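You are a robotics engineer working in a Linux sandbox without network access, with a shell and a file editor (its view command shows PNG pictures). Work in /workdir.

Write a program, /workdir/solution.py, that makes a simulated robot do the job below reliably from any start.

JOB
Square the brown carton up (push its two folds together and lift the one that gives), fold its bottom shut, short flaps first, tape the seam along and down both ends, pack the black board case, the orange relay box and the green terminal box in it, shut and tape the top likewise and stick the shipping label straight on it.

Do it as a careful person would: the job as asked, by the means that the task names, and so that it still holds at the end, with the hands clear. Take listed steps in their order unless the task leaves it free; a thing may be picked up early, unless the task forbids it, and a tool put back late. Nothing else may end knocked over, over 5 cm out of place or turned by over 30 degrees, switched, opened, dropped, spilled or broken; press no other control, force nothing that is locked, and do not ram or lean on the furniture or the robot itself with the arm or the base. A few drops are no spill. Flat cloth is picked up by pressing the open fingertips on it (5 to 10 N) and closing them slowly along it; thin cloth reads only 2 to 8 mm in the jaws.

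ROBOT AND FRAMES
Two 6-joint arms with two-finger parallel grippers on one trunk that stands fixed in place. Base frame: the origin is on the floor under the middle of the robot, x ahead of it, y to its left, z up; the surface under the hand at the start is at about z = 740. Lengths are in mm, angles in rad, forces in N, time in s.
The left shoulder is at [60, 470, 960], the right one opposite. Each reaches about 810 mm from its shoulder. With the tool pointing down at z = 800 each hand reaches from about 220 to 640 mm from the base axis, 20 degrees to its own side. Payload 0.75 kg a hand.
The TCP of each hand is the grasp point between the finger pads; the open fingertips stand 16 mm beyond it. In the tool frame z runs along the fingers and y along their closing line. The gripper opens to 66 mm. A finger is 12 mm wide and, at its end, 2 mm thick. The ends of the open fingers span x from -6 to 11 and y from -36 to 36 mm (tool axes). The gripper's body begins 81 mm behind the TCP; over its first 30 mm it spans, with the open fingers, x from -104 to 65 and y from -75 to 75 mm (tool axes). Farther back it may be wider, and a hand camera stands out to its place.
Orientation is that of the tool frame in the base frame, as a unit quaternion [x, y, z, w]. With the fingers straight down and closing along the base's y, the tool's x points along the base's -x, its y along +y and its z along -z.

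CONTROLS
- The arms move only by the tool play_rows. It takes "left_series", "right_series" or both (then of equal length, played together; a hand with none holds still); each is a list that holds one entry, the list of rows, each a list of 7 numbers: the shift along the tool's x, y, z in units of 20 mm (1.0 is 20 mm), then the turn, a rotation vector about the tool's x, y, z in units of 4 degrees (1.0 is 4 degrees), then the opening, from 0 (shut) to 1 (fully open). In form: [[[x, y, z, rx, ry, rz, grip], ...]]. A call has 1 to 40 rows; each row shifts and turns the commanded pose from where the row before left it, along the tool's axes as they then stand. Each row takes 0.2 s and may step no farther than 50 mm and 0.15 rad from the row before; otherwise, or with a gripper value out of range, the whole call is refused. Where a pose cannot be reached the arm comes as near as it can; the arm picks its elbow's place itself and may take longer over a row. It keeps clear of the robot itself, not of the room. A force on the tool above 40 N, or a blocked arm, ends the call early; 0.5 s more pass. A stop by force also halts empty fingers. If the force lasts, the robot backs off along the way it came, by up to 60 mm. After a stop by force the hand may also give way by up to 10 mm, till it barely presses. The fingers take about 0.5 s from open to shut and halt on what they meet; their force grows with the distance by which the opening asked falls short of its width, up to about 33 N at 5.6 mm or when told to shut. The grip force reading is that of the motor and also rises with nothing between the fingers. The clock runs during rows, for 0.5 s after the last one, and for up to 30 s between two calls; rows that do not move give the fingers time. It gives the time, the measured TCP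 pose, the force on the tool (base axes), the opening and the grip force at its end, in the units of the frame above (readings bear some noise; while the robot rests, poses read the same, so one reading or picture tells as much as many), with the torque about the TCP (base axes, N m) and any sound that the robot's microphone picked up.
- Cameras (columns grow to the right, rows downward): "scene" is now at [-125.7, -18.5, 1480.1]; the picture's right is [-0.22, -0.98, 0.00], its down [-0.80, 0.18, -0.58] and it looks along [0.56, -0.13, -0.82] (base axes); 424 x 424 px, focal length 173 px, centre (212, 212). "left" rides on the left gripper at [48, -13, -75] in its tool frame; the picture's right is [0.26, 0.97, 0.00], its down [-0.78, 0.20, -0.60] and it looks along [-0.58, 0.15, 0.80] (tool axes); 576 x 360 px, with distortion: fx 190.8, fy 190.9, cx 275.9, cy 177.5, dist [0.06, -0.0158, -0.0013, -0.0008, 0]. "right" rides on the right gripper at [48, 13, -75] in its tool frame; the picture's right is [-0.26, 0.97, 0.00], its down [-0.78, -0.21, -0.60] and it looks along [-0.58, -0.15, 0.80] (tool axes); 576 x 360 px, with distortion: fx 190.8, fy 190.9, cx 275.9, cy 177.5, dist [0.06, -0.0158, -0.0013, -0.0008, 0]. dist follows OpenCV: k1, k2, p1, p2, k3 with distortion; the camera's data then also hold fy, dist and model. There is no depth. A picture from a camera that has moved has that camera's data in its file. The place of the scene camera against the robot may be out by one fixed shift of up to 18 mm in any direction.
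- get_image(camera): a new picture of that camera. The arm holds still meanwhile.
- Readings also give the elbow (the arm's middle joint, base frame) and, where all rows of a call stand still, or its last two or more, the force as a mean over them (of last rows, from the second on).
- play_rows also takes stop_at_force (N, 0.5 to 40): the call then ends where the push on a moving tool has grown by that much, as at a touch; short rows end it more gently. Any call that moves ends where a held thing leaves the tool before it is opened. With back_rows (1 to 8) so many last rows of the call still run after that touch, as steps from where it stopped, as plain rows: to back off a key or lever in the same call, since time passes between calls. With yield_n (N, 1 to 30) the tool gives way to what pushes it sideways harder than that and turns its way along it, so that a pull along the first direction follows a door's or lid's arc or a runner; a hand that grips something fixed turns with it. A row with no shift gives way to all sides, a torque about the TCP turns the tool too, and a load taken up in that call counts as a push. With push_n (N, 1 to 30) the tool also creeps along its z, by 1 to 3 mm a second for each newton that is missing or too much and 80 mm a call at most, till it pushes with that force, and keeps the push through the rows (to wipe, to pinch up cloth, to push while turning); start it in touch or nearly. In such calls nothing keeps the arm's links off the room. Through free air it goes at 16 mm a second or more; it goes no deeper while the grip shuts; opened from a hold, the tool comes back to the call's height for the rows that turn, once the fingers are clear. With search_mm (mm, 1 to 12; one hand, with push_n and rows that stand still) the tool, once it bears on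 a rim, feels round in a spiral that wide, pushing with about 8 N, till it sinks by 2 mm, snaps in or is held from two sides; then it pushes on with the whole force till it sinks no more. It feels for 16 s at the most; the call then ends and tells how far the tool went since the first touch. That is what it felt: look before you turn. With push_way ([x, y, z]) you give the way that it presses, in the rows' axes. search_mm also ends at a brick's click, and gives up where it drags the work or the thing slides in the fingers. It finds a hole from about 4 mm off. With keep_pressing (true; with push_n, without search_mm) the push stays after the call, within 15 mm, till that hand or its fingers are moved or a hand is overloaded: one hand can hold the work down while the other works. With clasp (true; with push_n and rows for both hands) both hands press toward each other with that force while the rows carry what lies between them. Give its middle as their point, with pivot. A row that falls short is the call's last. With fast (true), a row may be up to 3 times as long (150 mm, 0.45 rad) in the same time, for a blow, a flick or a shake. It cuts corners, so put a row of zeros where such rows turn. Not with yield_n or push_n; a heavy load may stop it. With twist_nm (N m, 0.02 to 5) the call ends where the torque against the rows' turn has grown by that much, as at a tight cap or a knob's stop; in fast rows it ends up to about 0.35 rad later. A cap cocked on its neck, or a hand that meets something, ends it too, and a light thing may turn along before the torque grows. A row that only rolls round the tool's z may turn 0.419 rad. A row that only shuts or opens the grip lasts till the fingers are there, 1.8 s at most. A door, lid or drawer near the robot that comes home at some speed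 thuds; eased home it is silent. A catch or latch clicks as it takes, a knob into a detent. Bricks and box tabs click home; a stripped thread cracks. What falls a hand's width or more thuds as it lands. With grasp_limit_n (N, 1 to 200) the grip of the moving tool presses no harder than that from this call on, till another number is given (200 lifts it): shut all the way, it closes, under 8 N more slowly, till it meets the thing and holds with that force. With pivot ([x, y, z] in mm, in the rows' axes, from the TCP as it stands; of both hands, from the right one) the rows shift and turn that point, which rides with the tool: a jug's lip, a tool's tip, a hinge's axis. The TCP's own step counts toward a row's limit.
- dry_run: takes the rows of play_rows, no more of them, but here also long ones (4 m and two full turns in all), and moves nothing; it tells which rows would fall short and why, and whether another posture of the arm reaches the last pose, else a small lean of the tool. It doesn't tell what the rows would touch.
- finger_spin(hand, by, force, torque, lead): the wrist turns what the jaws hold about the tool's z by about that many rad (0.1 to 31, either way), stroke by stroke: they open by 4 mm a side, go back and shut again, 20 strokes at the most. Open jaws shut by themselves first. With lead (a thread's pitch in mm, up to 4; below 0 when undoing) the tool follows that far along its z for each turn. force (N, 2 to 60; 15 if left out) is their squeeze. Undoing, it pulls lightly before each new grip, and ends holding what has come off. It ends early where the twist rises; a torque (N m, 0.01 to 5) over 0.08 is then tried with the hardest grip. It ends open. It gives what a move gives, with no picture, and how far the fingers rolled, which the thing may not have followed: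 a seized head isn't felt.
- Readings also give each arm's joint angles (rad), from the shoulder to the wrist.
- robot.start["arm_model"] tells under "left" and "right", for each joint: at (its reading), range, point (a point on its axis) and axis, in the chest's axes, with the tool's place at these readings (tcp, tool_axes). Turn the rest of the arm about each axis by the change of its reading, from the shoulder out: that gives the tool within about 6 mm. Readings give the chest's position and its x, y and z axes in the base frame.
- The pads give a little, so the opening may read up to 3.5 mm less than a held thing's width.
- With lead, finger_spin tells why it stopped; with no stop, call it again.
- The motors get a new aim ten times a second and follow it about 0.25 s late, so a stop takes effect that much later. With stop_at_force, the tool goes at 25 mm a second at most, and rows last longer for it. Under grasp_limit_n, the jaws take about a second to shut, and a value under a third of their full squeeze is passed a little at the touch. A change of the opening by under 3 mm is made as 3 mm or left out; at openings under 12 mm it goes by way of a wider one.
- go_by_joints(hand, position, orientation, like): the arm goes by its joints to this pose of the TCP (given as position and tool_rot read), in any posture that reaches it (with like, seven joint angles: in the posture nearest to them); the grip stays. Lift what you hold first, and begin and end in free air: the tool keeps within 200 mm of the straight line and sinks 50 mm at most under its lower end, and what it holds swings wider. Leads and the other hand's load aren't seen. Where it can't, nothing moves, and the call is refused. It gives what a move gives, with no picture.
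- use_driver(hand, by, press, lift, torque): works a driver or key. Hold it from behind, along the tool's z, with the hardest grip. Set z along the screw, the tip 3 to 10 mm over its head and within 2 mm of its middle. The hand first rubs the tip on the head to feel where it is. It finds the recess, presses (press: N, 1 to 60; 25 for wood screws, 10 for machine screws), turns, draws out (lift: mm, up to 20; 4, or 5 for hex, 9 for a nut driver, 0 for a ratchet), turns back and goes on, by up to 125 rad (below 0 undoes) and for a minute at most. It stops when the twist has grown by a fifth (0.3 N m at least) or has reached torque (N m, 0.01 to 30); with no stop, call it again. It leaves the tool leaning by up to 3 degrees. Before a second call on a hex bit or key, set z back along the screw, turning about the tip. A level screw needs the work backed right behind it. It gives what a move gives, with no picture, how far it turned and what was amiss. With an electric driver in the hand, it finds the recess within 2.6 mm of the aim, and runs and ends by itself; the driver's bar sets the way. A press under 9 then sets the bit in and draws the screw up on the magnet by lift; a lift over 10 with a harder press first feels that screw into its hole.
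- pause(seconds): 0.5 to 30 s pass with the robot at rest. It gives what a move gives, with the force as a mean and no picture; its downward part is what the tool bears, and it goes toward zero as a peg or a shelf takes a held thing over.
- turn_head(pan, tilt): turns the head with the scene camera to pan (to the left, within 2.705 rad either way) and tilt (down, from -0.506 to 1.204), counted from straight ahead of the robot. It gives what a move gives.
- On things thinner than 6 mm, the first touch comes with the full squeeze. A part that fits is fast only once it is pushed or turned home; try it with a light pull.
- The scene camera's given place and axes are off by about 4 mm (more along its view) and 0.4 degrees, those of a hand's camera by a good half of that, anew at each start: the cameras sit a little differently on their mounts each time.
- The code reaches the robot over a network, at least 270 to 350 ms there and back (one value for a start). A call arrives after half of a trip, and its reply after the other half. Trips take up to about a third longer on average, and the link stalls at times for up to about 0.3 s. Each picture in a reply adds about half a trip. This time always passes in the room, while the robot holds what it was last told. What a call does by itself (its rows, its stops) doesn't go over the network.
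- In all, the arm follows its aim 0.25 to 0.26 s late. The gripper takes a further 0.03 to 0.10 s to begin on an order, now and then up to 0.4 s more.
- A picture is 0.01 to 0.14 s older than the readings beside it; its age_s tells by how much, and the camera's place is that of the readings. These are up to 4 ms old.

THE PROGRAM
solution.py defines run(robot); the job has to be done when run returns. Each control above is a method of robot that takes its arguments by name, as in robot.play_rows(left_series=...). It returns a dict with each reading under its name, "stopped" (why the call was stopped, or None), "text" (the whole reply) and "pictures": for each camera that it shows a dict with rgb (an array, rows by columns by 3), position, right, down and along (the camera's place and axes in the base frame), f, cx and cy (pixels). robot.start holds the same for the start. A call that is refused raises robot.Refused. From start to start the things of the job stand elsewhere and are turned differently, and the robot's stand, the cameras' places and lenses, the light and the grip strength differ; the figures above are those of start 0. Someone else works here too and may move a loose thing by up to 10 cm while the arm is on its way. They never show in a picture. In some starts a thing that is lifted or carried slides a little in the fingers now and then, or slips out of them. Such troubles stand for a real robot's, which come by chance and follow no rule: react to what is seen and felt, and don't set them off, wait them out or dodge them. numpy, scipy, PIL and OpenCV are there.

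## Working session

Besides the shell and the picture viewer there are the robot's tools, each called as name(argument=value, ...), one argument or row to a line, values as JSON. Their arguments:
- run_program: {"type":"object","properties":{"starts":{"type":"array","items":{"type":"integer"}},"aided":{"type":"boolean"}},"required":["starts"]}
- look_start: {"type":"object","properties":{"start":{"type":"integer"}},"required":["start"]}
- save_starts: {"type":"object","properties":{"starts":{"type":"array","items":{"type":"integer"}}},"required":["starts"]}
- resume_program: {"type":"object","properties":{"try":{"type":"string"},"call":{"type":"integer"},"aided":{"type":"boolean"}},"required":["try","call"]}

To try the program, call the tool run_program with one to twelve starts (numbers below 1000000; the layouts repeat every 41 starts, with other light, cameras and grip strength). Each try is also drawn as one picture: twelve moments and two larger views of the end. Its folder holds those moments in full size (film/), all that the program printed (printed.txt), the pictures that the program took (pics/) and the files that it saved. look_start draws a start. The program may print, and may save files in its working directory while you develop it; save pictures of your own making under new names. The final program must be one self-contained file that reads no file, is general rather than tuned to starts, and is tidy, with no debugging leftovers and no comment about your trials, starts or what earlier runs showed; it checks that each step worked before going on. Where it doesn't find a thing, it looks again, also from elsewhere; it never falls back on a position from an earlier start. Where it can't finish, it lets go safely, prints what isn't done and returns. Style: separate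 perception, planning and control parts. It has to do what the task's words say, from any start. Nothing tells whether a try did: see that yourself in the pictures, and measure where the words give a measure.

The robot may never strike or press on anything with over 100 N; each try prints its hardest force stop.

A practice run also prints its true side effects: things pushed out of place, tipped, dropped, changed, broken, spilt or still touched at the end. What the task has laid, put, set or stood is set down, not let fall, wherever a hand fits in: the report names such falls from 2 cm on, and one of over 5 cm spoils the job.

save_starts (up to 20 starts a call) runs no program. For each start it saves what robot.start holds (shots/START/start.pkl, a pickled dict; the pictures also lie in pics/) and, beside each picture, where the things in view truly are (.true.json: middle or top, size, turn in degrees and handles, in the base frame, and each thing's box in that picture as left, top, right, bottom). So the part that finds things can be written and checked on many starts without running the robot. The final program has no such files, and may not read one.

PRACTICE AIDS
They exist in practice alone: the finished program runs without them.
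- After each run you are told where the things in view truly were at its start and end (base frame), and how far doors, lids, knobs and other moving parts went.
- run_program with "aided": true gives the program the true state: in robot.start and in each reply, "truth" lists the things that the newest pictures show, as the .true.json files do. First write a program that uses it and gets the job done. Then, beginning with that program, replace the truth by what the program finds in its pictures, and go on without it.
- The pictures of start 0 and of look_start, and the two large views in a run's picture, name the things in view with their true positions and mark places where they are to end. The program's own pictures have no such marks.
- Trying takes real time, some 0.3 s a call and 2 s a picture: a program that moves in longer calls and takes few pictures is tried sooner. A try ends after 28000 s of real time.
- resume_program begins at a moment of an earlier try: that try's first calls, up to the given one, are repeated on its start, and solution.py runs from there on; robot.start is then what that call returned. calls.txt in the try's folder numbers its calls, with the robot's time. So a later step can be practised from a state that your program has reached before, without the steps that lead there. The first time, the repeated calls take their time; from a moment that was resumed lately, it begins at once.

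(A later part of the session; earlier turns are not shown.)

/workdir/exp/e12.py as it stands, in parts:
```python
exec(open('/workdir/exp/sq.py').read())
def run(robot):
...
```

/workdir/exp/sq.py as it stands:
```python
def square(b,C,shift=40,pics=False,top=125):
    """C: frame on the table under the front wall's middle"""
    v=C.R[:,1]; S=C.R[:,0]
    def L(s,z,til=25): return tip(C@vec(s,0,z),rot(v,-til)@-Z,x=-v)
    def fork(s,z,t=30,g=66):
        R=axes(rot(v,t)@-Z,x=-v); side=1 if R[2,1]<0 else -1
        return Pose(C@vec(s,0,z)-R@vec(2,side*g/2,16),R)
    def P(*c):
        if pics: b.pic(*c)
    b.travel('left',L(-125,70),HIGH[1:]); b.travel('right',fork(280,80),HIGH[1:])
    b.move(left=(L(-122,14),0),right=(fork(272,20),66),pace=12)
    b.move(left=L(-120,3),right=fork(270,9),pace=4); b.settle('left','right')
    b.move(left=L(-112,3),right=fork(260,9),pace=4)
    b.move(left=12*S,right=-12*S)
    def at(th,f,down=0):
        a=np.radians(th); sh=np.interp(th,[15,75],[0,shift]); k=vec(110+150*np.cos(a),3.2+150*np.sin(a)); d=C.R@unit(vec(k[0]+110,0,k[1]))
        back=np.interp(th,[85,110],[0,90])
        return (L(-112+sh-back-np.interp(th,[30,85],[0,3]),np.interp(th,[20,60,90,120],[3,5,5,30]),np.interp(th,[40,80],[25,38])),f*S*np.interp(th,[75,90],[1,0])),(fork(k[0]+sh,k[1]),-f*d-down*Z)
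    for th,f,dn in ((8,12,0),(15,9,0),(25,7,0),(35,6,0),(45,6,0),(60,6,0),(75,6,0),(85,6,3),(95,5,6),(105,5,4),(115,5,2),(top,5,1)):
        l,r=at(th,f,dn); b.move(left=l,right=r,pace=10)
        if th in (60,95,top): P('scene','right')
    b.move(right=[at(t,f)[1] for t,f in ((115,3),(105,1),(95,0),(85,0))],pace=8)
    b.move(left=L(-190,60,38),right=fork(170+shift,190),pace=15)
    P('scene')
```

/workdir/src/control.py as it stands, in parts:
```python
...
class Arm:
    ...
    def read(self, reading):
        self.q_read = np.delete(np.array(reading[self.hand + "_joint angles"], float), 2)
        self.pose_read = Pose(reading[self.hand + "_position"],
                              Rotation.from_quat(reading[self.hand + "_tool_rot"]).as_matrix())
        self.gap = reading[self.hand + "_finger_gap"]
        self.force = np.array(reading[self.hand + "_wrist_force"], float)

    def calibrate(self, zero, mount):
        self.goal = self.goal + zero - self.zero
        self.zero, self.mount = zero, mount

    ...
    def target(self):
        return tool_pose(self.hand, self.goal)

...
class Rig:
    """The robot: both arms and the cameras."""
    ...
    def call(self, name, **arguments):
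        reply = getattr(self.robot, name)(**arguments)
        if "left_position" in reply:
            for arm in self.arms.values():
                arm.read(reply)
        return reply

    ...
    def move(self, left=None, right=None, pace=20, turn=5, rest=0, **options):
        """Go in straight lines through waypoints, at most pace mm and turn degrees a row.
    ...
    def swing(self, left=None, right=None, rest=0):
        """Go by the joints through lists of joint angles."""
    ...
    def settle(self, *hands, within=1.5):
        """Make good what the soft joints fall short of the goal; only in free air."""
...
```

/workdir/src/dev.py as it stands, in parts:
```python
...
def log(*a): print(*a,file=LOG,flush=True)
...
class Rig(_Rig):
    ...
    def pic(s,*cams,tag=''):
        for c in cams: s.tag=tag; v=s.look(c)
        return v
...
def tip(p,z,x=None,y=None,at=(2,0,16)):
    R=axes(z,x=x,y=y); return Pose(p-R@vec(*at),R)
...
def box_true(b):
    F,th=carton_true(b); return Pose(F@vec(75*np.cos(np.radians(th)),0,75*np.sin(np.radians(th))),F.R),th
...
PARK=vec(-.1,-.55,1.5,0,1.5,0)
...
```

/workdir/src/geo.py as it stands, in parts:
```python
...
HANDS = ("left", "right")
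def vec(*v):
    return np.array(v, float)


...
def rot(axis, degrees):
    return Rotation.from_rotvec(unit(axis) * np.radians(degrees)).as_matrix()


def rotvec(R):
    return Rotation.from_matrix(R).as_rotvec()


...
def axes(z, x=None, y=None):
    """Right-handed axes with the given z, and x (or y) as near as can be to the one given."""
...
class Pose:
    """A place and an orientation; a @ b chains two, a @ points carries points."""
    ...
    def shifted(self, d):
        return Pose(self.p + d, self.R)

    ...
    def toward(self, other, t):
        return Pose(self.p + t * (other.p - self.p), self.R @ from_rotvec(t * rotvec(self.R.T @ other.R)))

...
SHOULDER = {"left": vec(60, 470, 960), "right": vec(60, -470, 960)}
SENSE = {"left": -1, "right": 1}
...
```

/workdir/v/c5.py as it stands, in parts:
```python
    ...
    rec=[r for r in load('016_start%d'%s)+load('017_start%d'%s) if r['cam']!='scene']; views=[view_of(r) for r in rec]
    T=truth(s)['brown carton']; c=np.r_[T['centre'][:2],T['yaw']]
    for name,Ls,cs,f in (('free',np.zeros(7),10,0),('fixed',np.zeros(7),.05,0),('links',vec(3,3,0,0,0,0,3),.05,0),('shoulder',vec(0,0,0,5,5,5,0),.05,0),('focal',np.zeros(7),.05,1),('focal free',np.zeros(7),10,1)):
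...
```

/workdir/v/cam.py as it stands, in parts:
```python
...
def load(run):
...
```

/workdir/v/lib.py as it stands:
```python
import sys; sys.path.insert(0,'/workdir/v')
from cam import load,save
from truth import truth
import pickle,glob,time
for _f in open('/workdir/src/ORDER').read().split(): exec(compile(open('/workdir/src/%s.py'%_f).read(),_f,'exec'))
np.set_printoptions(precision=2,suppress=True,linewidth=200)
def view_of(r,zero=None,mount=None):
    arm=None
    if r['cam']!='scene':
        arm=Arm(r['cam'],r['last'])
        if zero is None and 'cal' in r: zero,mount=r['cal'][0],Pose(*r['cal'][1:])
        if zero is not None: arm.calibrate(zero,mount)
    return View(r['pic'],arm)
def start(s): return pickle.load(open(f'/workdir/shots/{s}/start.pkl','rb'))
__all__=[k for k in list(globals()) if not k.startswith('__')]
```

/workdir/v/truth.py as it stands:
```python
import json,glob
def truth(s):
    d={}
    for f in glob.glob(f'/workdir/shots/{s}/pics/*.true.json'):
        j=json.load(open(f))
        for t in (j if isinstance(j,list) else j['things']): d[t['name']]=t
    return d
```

```bash
cd /workdir && for r in 002 004 005 006 007 008 009 010 011 012 013_start48 013_start7; do python3 - <<E
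import sys; sys.path.insert(0,'v')
from cam import load
try:
    r=load('$r'); print('$r',[(i,x['cam'][0],x.get('tag')) for i,x in enumerate(r) if x.get('tag')][:30],len(r))
except Exception as e: print('$r',e)
E
done; cat exp/e8.py | head -60
```

```text
002 [Errno 2] No such file or directory: '/workdir/runs/002_start1/recs.pkl'
004 [Errno 2] No such file or directory: '/workdir/runs/004_start0/recs.pkl'
005 [Errno 2] No such file or directory: '/workdir/runs/005_start3/recs.pkl'
006 [(0, 'r', 'gun'), (1, 'r', 'gun'), (2, 'r', 'gun'), (3, 'r', 'gun'), (4, 'r', 'gun'), (5, 'r', 'gun'), (6, 'l', 'hand'), (7, 'l', 'hand'), (8, 'l', 'hand'), (9, 'r', 'shut'), (10, 'l', 'hand'), (11, 'l', 'hand')] 12
007 [] 12
008 [] 10
009 [] 8
010 [] 5
011 [] 11
012 [] 15
013_start48 [Errno 2] No such file or directory: '/workdir/runs/013_start48/recs.pkl'
013_start7 [Errno 2] No such file or directory: '/workdir/runs/013_start7/recs.pkl'
ROLLER=vec(141,-50,0)
def run(robot):
    b=Bot(robot)
    b.go(right=Pose([330,-440,950],axes(-Z,x=-X))); b.pic('right')
    t=b.T['blue tape gun']; G=Pose(t['centre'],rot(Z,t['yaw']))
    C=Pose([399,-81,740],rot(Z,-76))
    b.go(left=[(tip(C@vec(-60,-70,60),rot(C.R[:,1],-45)@-Z,x=-X),0),tip(C@vec(-60,-70,0),rot(C.R[:,1],-45)@-Z,x=-X)],step=30)
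    R=G.R@axes(-Z,x=-X)
    P=Pose(G@vec(-46,-19,-12),R)
    b.go(right=[P.backed(120),(P.backed(60),.55)],step=40,quiet=True)
    b.go(right=P,step=10,hold=1)
    b.go(right=0.,hold=3); log(b.last['right_finger_force']); b.pic('right')
    for dz in (15,30,50):
        b.go(right=P.shifted(dz*Z),step=6,hold=2)
    H=b.meas('right').inv()@gun_true(b,G.R); log('in hand',H.p,np.degrees(rotvec(H.R@axes(-Z,x=-X).T)))
    H=Pose(P.inv()@G.p,P.R.T@G.R)
    def at(p,d,lam):
        Rg=rot(np.cross(Z,d),lam)@axes(np.cross(-Z,-d),x=-Z)
        return Pose(p-Rg@ROLLER,Rg)@H.inv()
    d=unit(vec(-1,-.3,0))
    mid=P.shifted(60*Z); mid=mid.turned(rot(G.R[:,0],90),mid.p).shifted(50*Z)
    b.go(right=mid,step=10); b.pic('scene')
    s0=C@vec(110,80,11+12)
    b.go(right=at(s0+70*Z,d,45),step=20,hold=1); b.pic('scene'); b.pic('left'); b.pic('right')
    Hn=b.meas('right').inv()@gun_true(b,(b.cmd['right']@H).R); log('in hand',Hn.p,np.degrees(rotvec(Hn.R@H.R.T))); H=Hn
    def roller(): log('   roller',gun_true(b,(b.cmd['right']@H).R)@ROLLER,'T',b.last['right_ft_torque'])
    for z in (25,10,0,-6): b.go(right=at(s0+z*Z,d,45),step=6,hold=1); roller()
    b.pic('left')
    for s in (20,50,90,130):
        b.go(right=at(s0-6*Z+s*d,d,45),step=8,hold=1); roller()
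    b.pic('left'); b.pic('scene')
    for z in (15,40): b.go(right=at(s0+z*Z+140*d,d,45),step=6,hold=1); roller()
    b.pic('left')
    for lam in (20,0,-20): b.go(right=at(s0+30*Z+150*d,d,lam),step=10,hold=1); roller(); b.pic('left')
    b.go(right=at(s0+50*Z+190*d,d,-20),step=10,hold=1); roller(); b.pic('left'); b.pic('scene')
```

```bash
cd /workdir && python3 v/show.py 006 3 0.9 0:6; cp v/a.png v/b.png; python3 v/show.py 012 3 0.9 1 2 3 4 5 6 7 9 10 11 12 13
```

```text
006 12
012 15
```

View /workdir/v/b.png

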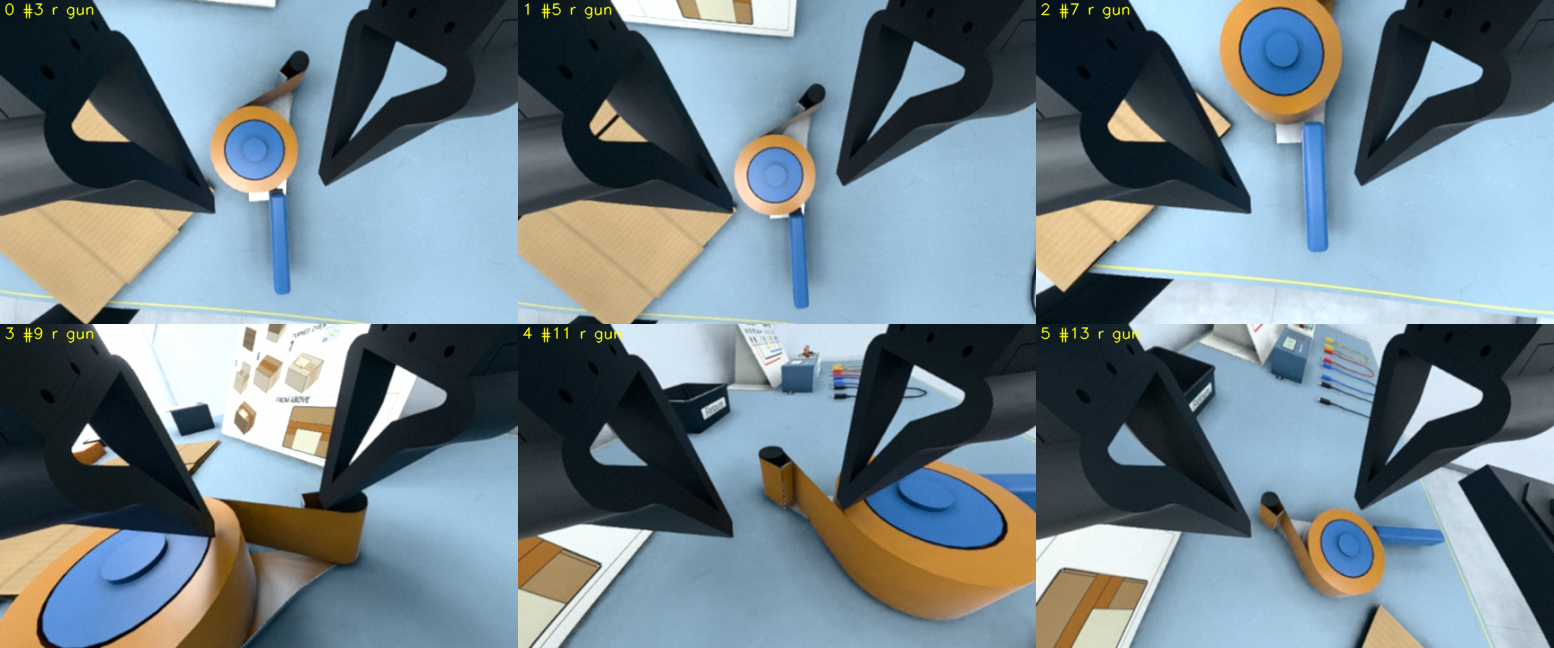

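View /workdir/v/a.png

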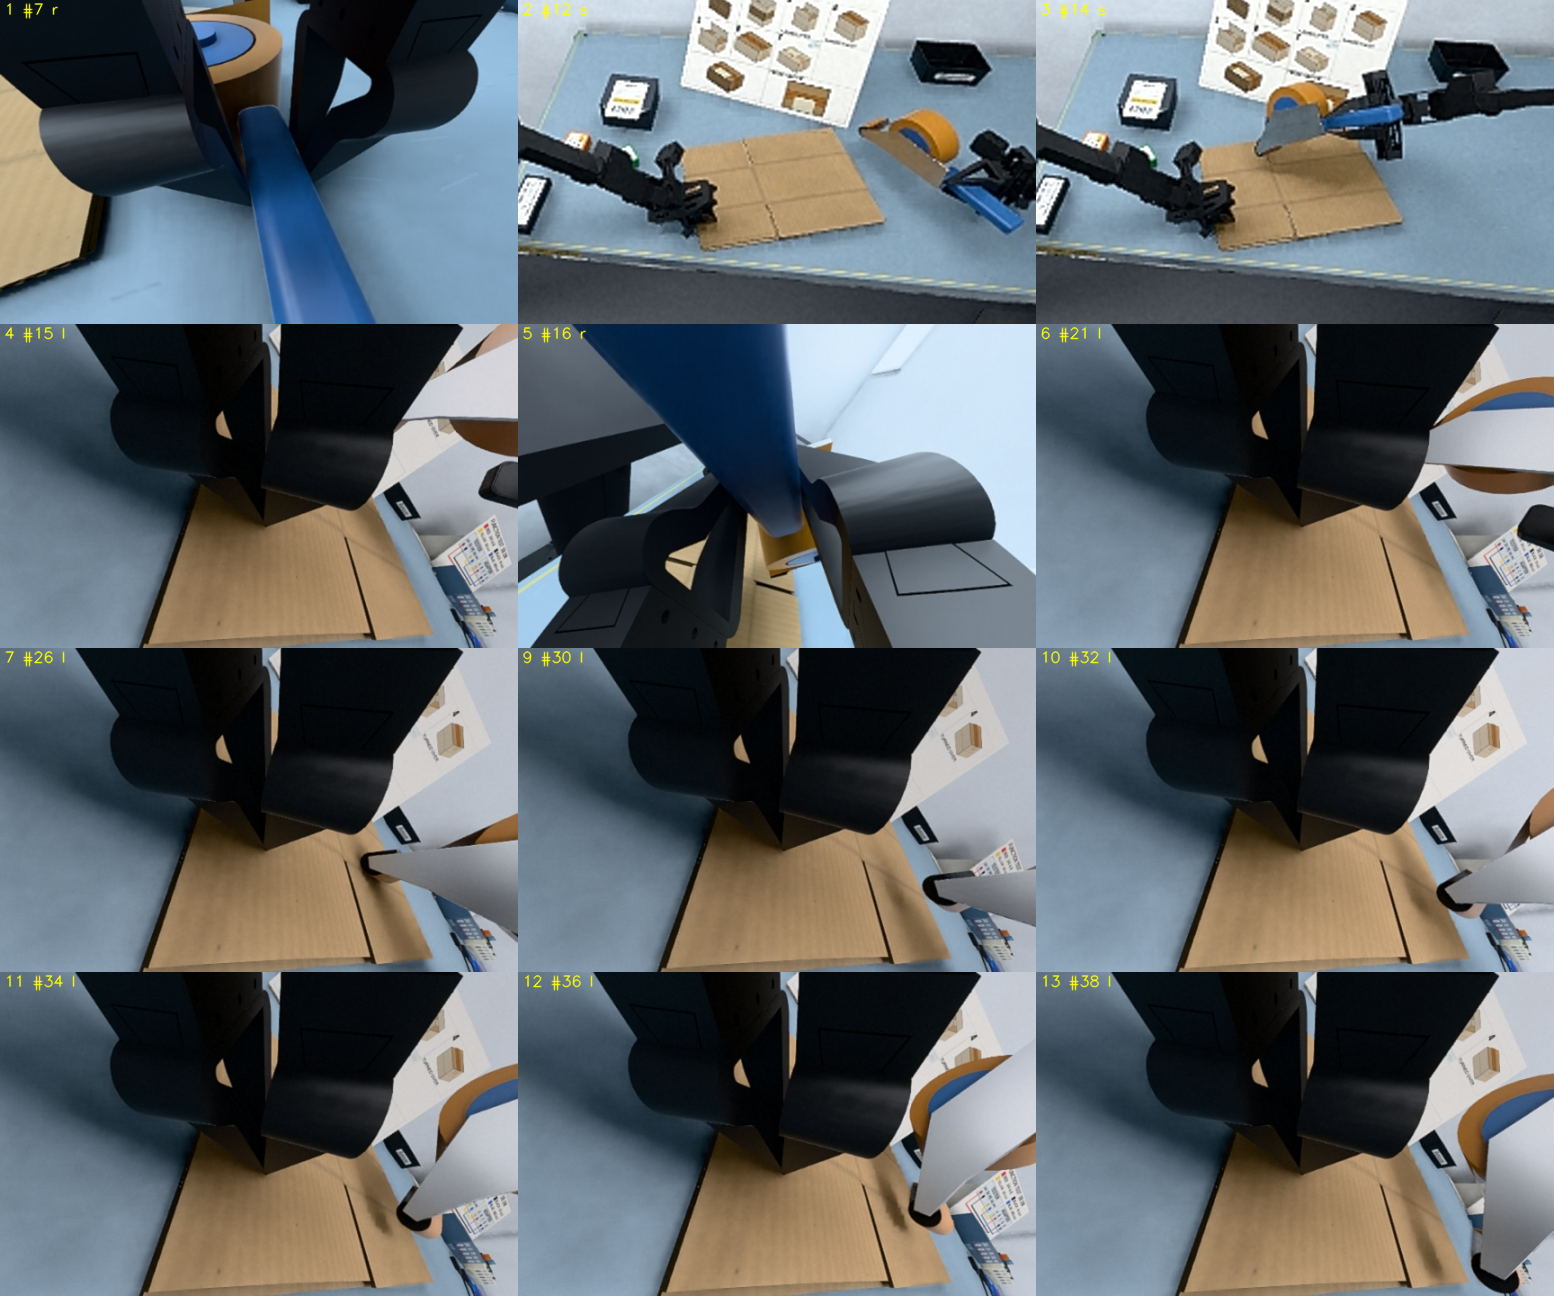

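```bash
cd /workdir/v && cat > lay.py <<'E'
from lib import *
W=330; ims=[]
names=['black board case','orange relay box','green terminal box']
for s in range(40):
    T=truth(s); im=np.full((200,W,3),255,np.uint8); k=.27
    px=lambda p:(int((400-p[1])*k),int((860-p[0])*k))
    def rect(c,size,yaw,col,off=(0,0)):
        P=Pose((*c[:2],0),rot(Z,yaw)); cv2.fillPoly(im,[np.array([px(P@vec(off[0]+a*size[0]/2,off[1]+b*size[1]/2,0)) for a,b in((1,1),(1,-1),(-1,-1),(-1,1))])],col)
    for h in HANDS: cv2.circle(im,px(SHOULDER[h]),int(580*k),(200,200,200),1)
    if 'brown carton' in T: t=T['brown carton']; rect(t['centre'],(370,248),t['yaw'],(90,140,190),(75,0))
    o=''
    for n,c in zip(names,((0,0,0),(0,120,255),(0,160,0))):
        if n in T: t=T[n]; rect(t['centre'],t['size'],t['yaw'],c); o+=' %d/%d'%tuple(np.hypot(*(vec(*t['centre'])-SHOULDER[h])[:2]) for h in HANDS)
    if 'label feeder' in T: t=T['label feeder']; rect(t['centre'],t['size'],t['yaw'],(150,150,150)); o+=' F%d'%np.hypot(*(vec(*t['centre'])-SHOULDER['left'])[:2])
    if 'blue tape gun' in T: t=T['blue tape gun']; rect(t['centre'],(125,22),t['yaw'],(255,0,0),(-94,-17)); rect(t['centre'],(112,112),t['yaw'],(255,120,0),(33,9)); rect(t['centre'],(60,30),t['yaw'],(255,120,0),(120,-45))
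    cv2.line(im,px((230,0)),px((700,0)),(0,0,255),1); cv2.line(im,px((230,400)),px((230,-800)),(0,0,255),1)
    cv2.putText(im,str(s)+o,(2,12),0,.4,(0,0,0),1); cv2.rectangle(im,(0,0),(W-1,199),(0,0,0)); ims.append(im)
cv2.imwrite('a.png',np.vstack([np.hstack(ims[i:i+5]) for i in range(0,40,5)]))
E
python3 lay.py
```

```text
(no output)
```

View /workdir/v/a.png

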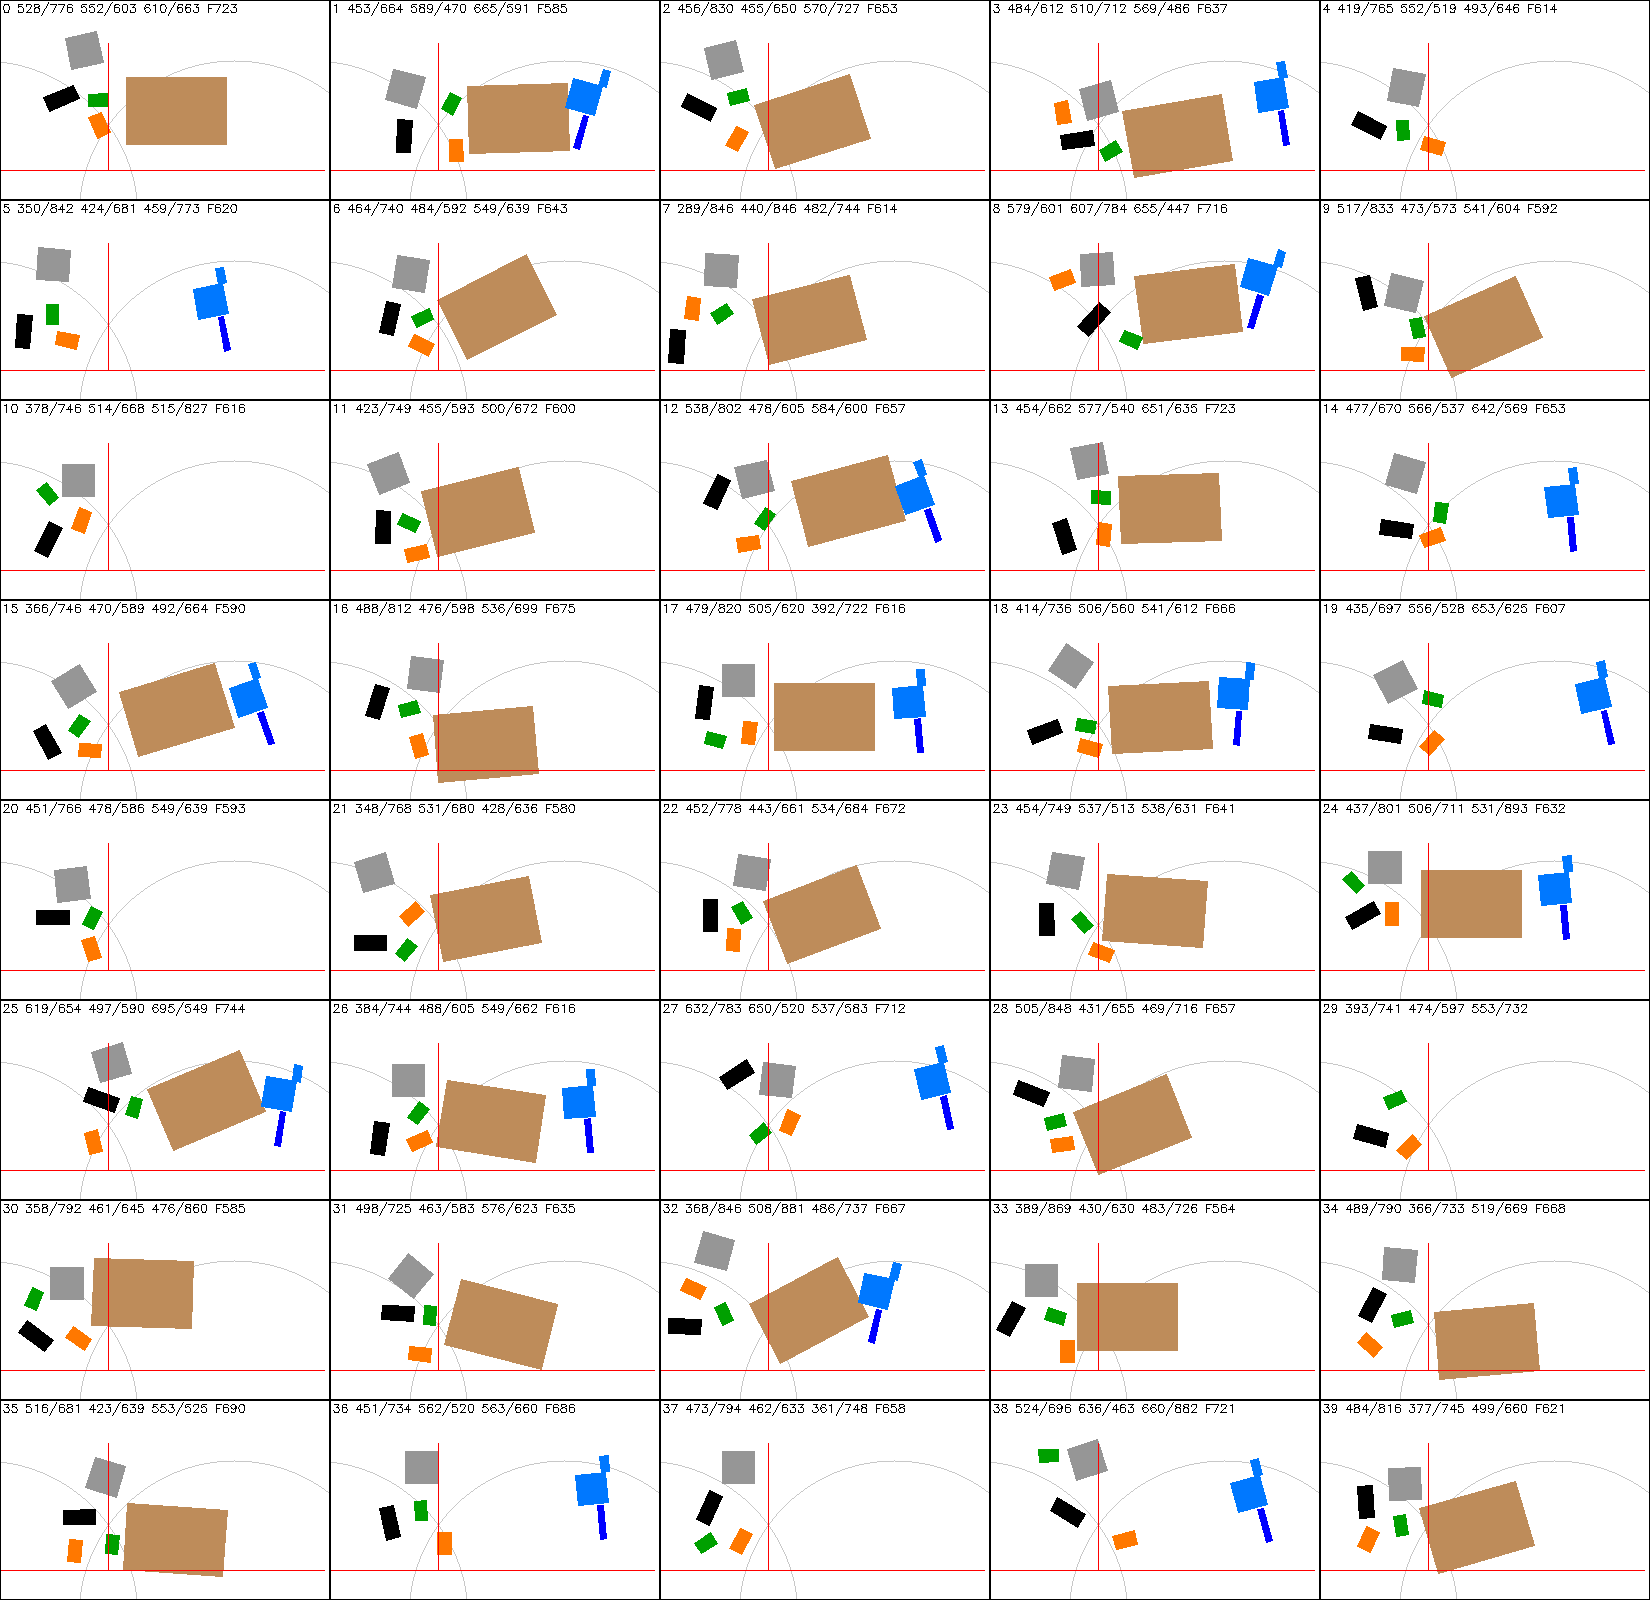

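```bash
cd /workdir && python3 - <<'E'
s=open('exp/sq.py').read()
s=s.replace("def square(b,C,shift=40,pics=False,top=125):","def square(b,C,shift=40,pics=False,top=143,hold=0):")
s=s.replace("b.move(left=12*S,right=-12*S)","b.move(left=18*S,right=-18*S)")
s=s.replace("back=np.interp(th,[85,110],[0,90])","back=np.interp(th,[85,110,145],[0,90,160])")
a=s.index("    for th,f,dn in")
s=s[:a]+'''    for grp in (((8,18,0),),((15,16,0),),((25,12,0),),((35,8,0),(45,6,0),(60,5,0)),((75,5,0),(85,5,3),(95,4,5),(105,4,3),(115,4,2)),[(t,4,1) for t in np.linspace(120,top,4)]):
        w=[at(*g) for g in grp]; b.move(left=[x[0] for x in w],right=[x[1] for x in w],pace=10)
    for k in range(hold): b.call('pause',seconds=5)
    P('scene')
    b.move(right=[at(t,f)[1] for t,f in zip(np.linspace(top-8,top-56,5),(3,2,1,0,0))],pace=8)
    b.move(left=L(-220,90,38),right=fork(150+shift,190),pace=15)
    P('scene')
def clasp(G,t,gap=0,push=0,op=40):
    """G: x along the clasp, y closing axis, z the side the hands lean to; origin between the contacts"""
    o={}
    for h in HANDS:
        n=-SENSE[h]*G.R[:,0]; R=axes(n*np.cos(np.radians(t))-G.R[:,2]*np.sin(np.radians(t)),x=-G.R[:,2])
        lead=vec(2-6*np.tanh(t/8),0,16)
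        o[h]=(Pose(G.p-n*(113.2+gap)-R@lead,R),op,push*n)
    return o
def ways(l): return {h:[x[h] for x in l] for h in HANDS}
def standup(b,B,spot):
    G=B@Pose((0,0,35))
    c=clasp(G,25,35)
    b.move(**{h:(c[h][0].shifted(30*Z),40) for h in HANDS}); b.move(**c); b.settle(*HANDS)
    b.move(**clasp(G,25),pace=6); b.move(**clasp(G,25,0,6))
    end=Pose((*spot[:2],740+124),rot(Z,spot[2])@rot(X,-90))
    def at(u,t,up):
        P=B.toward(end,u); a=np.radians(90*u); P.p[2]=740+up+124*np.sin(a)+78.2*np.cos(a); return clasp(P@Pose((0,0,35)),t,0,6)
    b.move(**at(0,25,12),pace=6)
    for us in ((.1,.2,.3,.4,.5),(.6,.7,.8,.9,1)): b.move(**ways([at(u,25-45*u,12) for u in us]),pace=12); b.pic('scene')
    b.move(**at(1,-20,0),pace=4)
    G=end@Pose((0,0,35)); b.move(**clasp(G,-20)); b.move(**clasp(G,-20,30),pace=8)
    return end
def truebox(b,d):
    B,th=box_true(b); log('box',B.p+d,np.degrees(rotvec(B.R@rot(Z,90))),th); return B.shifted(d)
'''
open('exp/sq.py','w').write(s)
E
cat > exp/e13.py <<'E'
exec(open('/workdir/exp/sq.py').read())
def run(robot):
    b=Rig(robot); p=calibrate(b); b.swing(left=[PARK],right=[PARK])
    d=np.r_[p[:2]-b.T['brown carton']['centre'][:2],0]; s17=p[0]>400
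    square(b,Pose((*p[:2],740),rot(Z,p[2])),pics=True,top=143 if s17 else 135,hold=0 if s17 else 3)
    B=truebox(b,d); standup(b,B,(385,-160,-90)); b.pic('scene'); B=truebox(b,d)
    c=B.p+44.4*Z
    def T(h,phi,r):
        n=-SENSE[h]*B.R[:,0]; a=np.radians(phi); t=np.radians(np.interp(phi,[0,90,130],[55,30,18]))
        u=n*np.sin(a)+Z*np.cos(a); w=-n*np.cos(a)+Z*np.sin(a)
        return tip(c-n*111.6+r*u+w*4,n*np.sin(t)-Z*np.cos(t),x=-n),0
    both=lambda l:{h:[T(h,*x) for x in l] for h in HANDS}
    b.move(**{h:b.arms[h].target.shifted(70*Z) for h in HANDS}); b.move(**both([(-25,60)])); b.settle(*HANDS)
    b.move(**both([(0,55),(20,52),(40,48)]),pace=8); b.move(**both([(20,52),(0,55),(-10,55)]),pace=8)
    b.move(**both([(20,52),(40,48),(60,45),(75,42),(90,40)]),pace=8); b.pic('scene'); b.move(**both([(70,45),(45,50),(20,52)]),pace=8)
    b.move(**both([(40,48),(60,45),(75,38),(90,32),(110,28),(125,26)]),pace=6); b.pic('scene'); b.call('pause',seconds=5); b.move(**both([(100,30),(70,45),(45,50),(20,52)]),pace=8)
    b.call('pause',seconds=10); b.pic('scene')
E
./mk exp/e13.py
```

```text
20:05:55
```

run_program(
  starts=[34,17],
  aided=true,
)

```text
start 34: the program ran to its end; ended at 146 s after 50 calls; force stops 0; side effects: none; picture: runs/020_start34/film.png
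truly, at the start (base frame, mm): brown carton middle [329.0, -143.0, 742.0], turned -85.0 degrees; black board case middle [471.0, 205.0, 753.0], turned 152.0 degrees; brown carton inside top [287.0, -147.0, 818.0], turned -85.0 degrees; orange relay box middle [323.0, 215.0, 757.0], turned -132.0 degrees; green terminal box middle [419.0, 95.0, 755.0], turned -76.0 degrees; shipping label middle [595.0, 108.0, 815.0], turned -95.0 degrees; brown carton left wall middle [326.0, -108.0, 748.0], turned to 2.0 degrees (shut 90.0, open 0.0); brown carton left top flap middle [408.0, -101.0, 748.0], turned to 0.0 degrees (shut 90.0, open 0.0); brown carton left bottom flap middle [244.0, -115.0, 748.0], turned to 0.0 degrees (shut 90.0, open 0.0); brown carton front top flap middle [415.0, -136.0, 742.0], turned to 0.0 degrees (shut 90.0, open 0.0); brown carton front bottom flap middle [243.0, -151.0, 742.0], turned to 0.0 degrees (shut 90.0, open 0.0); brown carton back wall middle [342.0, -293.0, 751.0], turned to 178.0 degrees (shut 90.0, open 0.0); label feeder middle [620.0, 105.0, 777.0], turned -95.0 degrees; brown carton back top flap middle [428.0, -285.0, 751.0], turned to 0.0 degrees (shut 90.0, open 0.0); brown carton back bottom flap middle [256.0, -300.0, 751.0], turned to 0.0 degrees (shut 90.0, open 0.0)
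truly, at the end (base frame, mm): brown carton middle [385.0, -59.0, 742.0], turned -76.0 degrees; black board case middle [471.0, 205.0, 753.0], turned 152.0 degrees; orange relay box middle [323.0, 215.0, 757.0], turned -132.0 degrees; green terminal box middle [418.0, 102.0, 755.0], turned -76.0 degrees; shipping label middle [595.0, 108.0, 815.0], turned -95.0 degrees; brown carton back wall middle [405.0, -136.0, 873.0], turned to 122.2 degrees (shut 90.0, open 0.0); brown carton right wall middle [423.0, -206.0, 806.0], turned to 57.8 degrees (shut 90.0, open 0.0); brown carton back top flap middle [489.0, -115.0, 873.0], turned to 0.0 degrees (shut 90.0, open 0.0); brown carton left wall middle [368.0, 11.0, 808.0], turned to 57.9 degrees (shut 90.0, open 0.0); brown carton back bottom flap middle [321.0, -157.0, 873.0], turned to 0.0 degrees (shut 90.0, open 0.0); brown carton right bottom flap middle [343.0, -226.0, 806.0], turned to -0.0 degrees (shut 90.0, open 0.0); brown carton right top flap middle [503.0, -185.0, 806.0], turned to -0.0 degrees (shut 90.0, open 0.0); brown carton left top flap middle [447.0, 31.0, 808.0], turned to 0.0 degrees (shut 90.0, open 0.0); brown carton left bottom flap middle [288.0, -10.0, 808.0], turned to 0.0 degrees (shut 90.0, open 0.0); brown carton front top flap middle [469.0, -38.0, 742.0], turned to 1.1 degrees (shut 90.0, open 0.0); brown carton front bottom flap middle [302.0, -80.0, 742.0], turned to 0.0 degrees (shut 90.0, open 0.0)
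truly, parts that move: brown carton left wall turns from 90 (shut) to 0 (open) degrees: 2 at the start, 2 to 135 on the way, 57.9 at the end; brown carton left top flap turns from 90 (shut) to 0 (open) degrees: 0 at the start, 0 to 0 on the way, 0 at the end; brown carton left bottom flap turns from 90 (shut) to 0 (open) degrees: 0 at the start, 0 to 0 on the way, 0 at the end; brown carton front top flap turns from 90 (shut) to 0 (open) degrees: 0 at the start, 0 to 4.3 on the way, 1.1 at the end; brown carton front bottom flap turns from 90 (shut) to 0 (open) degrees: 0 at the start, 0 to 0 on the way, 0 at the end; brown carton back wall turns from 90 (shut) to 0 (open) degrees: 178 at the start, 45 to 178 on the way, 122.2 at the end; brown carton back top flap turns from 90 (shut) to 0 (open) degrees: 0 at the start, 0 to 0 on the way, 0 at the end; brown carton back bottom flap turns from 90 (shut) to 0 (open) degrees: 0 at the start, 0 to 0 on the way, 0 at the end

start 17: the program ran to its end; ended at 136 s after 51 calls; force stops 1, the hardest at 41 N; side effects: none; picture: runs/020_start17/film.png
truly, at the start (base frame, mm): brown carton middle [425.0, -135.0, 742.0], turned -90.0 degrees; black board case middle [479.0, 236.0, 753.0], turned 173.0 degrees; brown carton inside top [383.0, -135.0, 818.0], turned -90.0 degrees; orange relay box middle [367.0, 69.0, 757.0], turned 174.0 degrees; green terminal box middle [341.0, 196.0, 755.0], turned 75.0 degrees; shipping label middle [535.0, 110.0, 815.0], turned -90.0 degrees; brown carton back bottom flap middle [339.0, -285.0, 751.0], turned to 0.0 degrees (shut 90.0, open 0.0); brown carton front bottom flap middle [339.0, -135.0, 742.0], turned to 0.0 degrees (shut 90.0, open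 0.0); brown carton back wall middle [425.0, -285.0, 751.0], turned to 178.0 degrees (shut 90.0, open 0.0); brown carton left bottom flap middle [343.0, -100.0, 748.0], turned to 0.0 degrees (shut 90.0, open 0.0); brown carton left wall middle [425.0, -100.0, 748.0], turned to 2.0 degrees (shut 90.0, open 0.0); brown carton back top flap middle [511.0, -285.0, 751.0], turned to 0.0 degrees (shut 90.0, open 0.0); brown carton front top flap middle [511.0, -135.0, 742.0], turned to 0.0 degrees (shut 90.0, open 0.0); brown carton left top flap middle [507.0, -100.0, 748.0], turned to 0.0 degrees (shut 90.0, open 0.0); label feeder middle [561.0, 110.0, 777.0], turned -90.0 degrees; blue tape gun middle [449.0, -533.0, 769.0], turned 5.0 degrees
truly, at the end (base frame, mm): brown carton middle [429.0, -91.0, 742.0], turned -92.0 degrees; black board case middle [479.0, 236.0, 753.0], turned 173.0 degrees; brown carton inside top [387.0, -90.0, 818.0], turned -92.0 degrees; orange relay box middle [367.0, 69.0, 757.0], turned 174.0 degrees; green terminal box middle [341.0, 196.0, 755.0], turned 75.0 degrees; shipping label middle [535.0, 110.0, 815.0], turned -90.0 degrees; brown carton back wall middle [426.0, -179.0, 867.0], turned to 126.1 degrees (shut 90.0, open 0.0); brown carton back bottom flap middle [340.0, -176.0, 867.0], turned to 0.0 degrees (shut 90.0, open 0.0); brown carton left wall middle [431.0, -24.0, 805.0], turned to 53.9 degrees (shut 90.0, open 0.0); brown carton back top flap middle [512.0, -182.0, 867.0], turned to -0.0 degrees (shut 90.0, open 0.0); brown carton right bottom flap middle [341.0, -244.0, 803.0], turned to -0.0 degrees (shut 90.0, open 0.0); brown carton left bottom flap middle [349.0, -21.0, 805.0], turned to 0.0 degrees (shut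 90.0, open 0.0); brown carton right top flap middle [506.0, -249.0, 803.0], turned to 0.0 degrees (shut 90.0, open 0.0); brown carton left top flap middle [514.0, -26.0, 805.0], turned to 0.0 degrees (shut 90.0, open 0.0); brown carton front bottom flap middle [343.0, -88.0, 742.0], turned to 0.1 degrees (shut 90.0, open 0.0); label feeder middle [561.0, 110.0, 777.0], turned -90.0 degrees
truly, parts that move: brown carton back bottom flap turns from 90 (shut) to 0 (open) degrees: 0 at the start, 0 to 0 on the way, 0 at the end; brown carton front bottom flap turns from 90 (shut) to 0 (open) degrees: 0 at the start, 0 to 0.1 on the way, 0.1 at the end; brown carton back wall turns from 90 (shut) to 0 (open) degrees: 178 at the start, 45 to 178 on the way, 126.1 at the end; brown carton left bottom flap turns from 90 (shut) to 0 (open) degrees: 0 at the start, 0 to 0 on the way, 0 at the end; brown carton left wall turns from 90 (shut) to 0 (open) degrees: 2 at the start, 2 to 135 on the way, 53.9 at the end; brown carton back top flap turns from 90 (shut) to 0 (open) degrees: 0 at the start, 0 to 0 on the way, -0 at the end; brown carton front top flap turns from 90 (shut) to 0 (open) degrees: 0 at the start, 0 to 0.8 on the way, 0.8 at the end; brown carton left top flap turns from 90 (shut) to 0 (open) degrees: 0 at the start, 0 to 0 on the way, 0 at the end
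```

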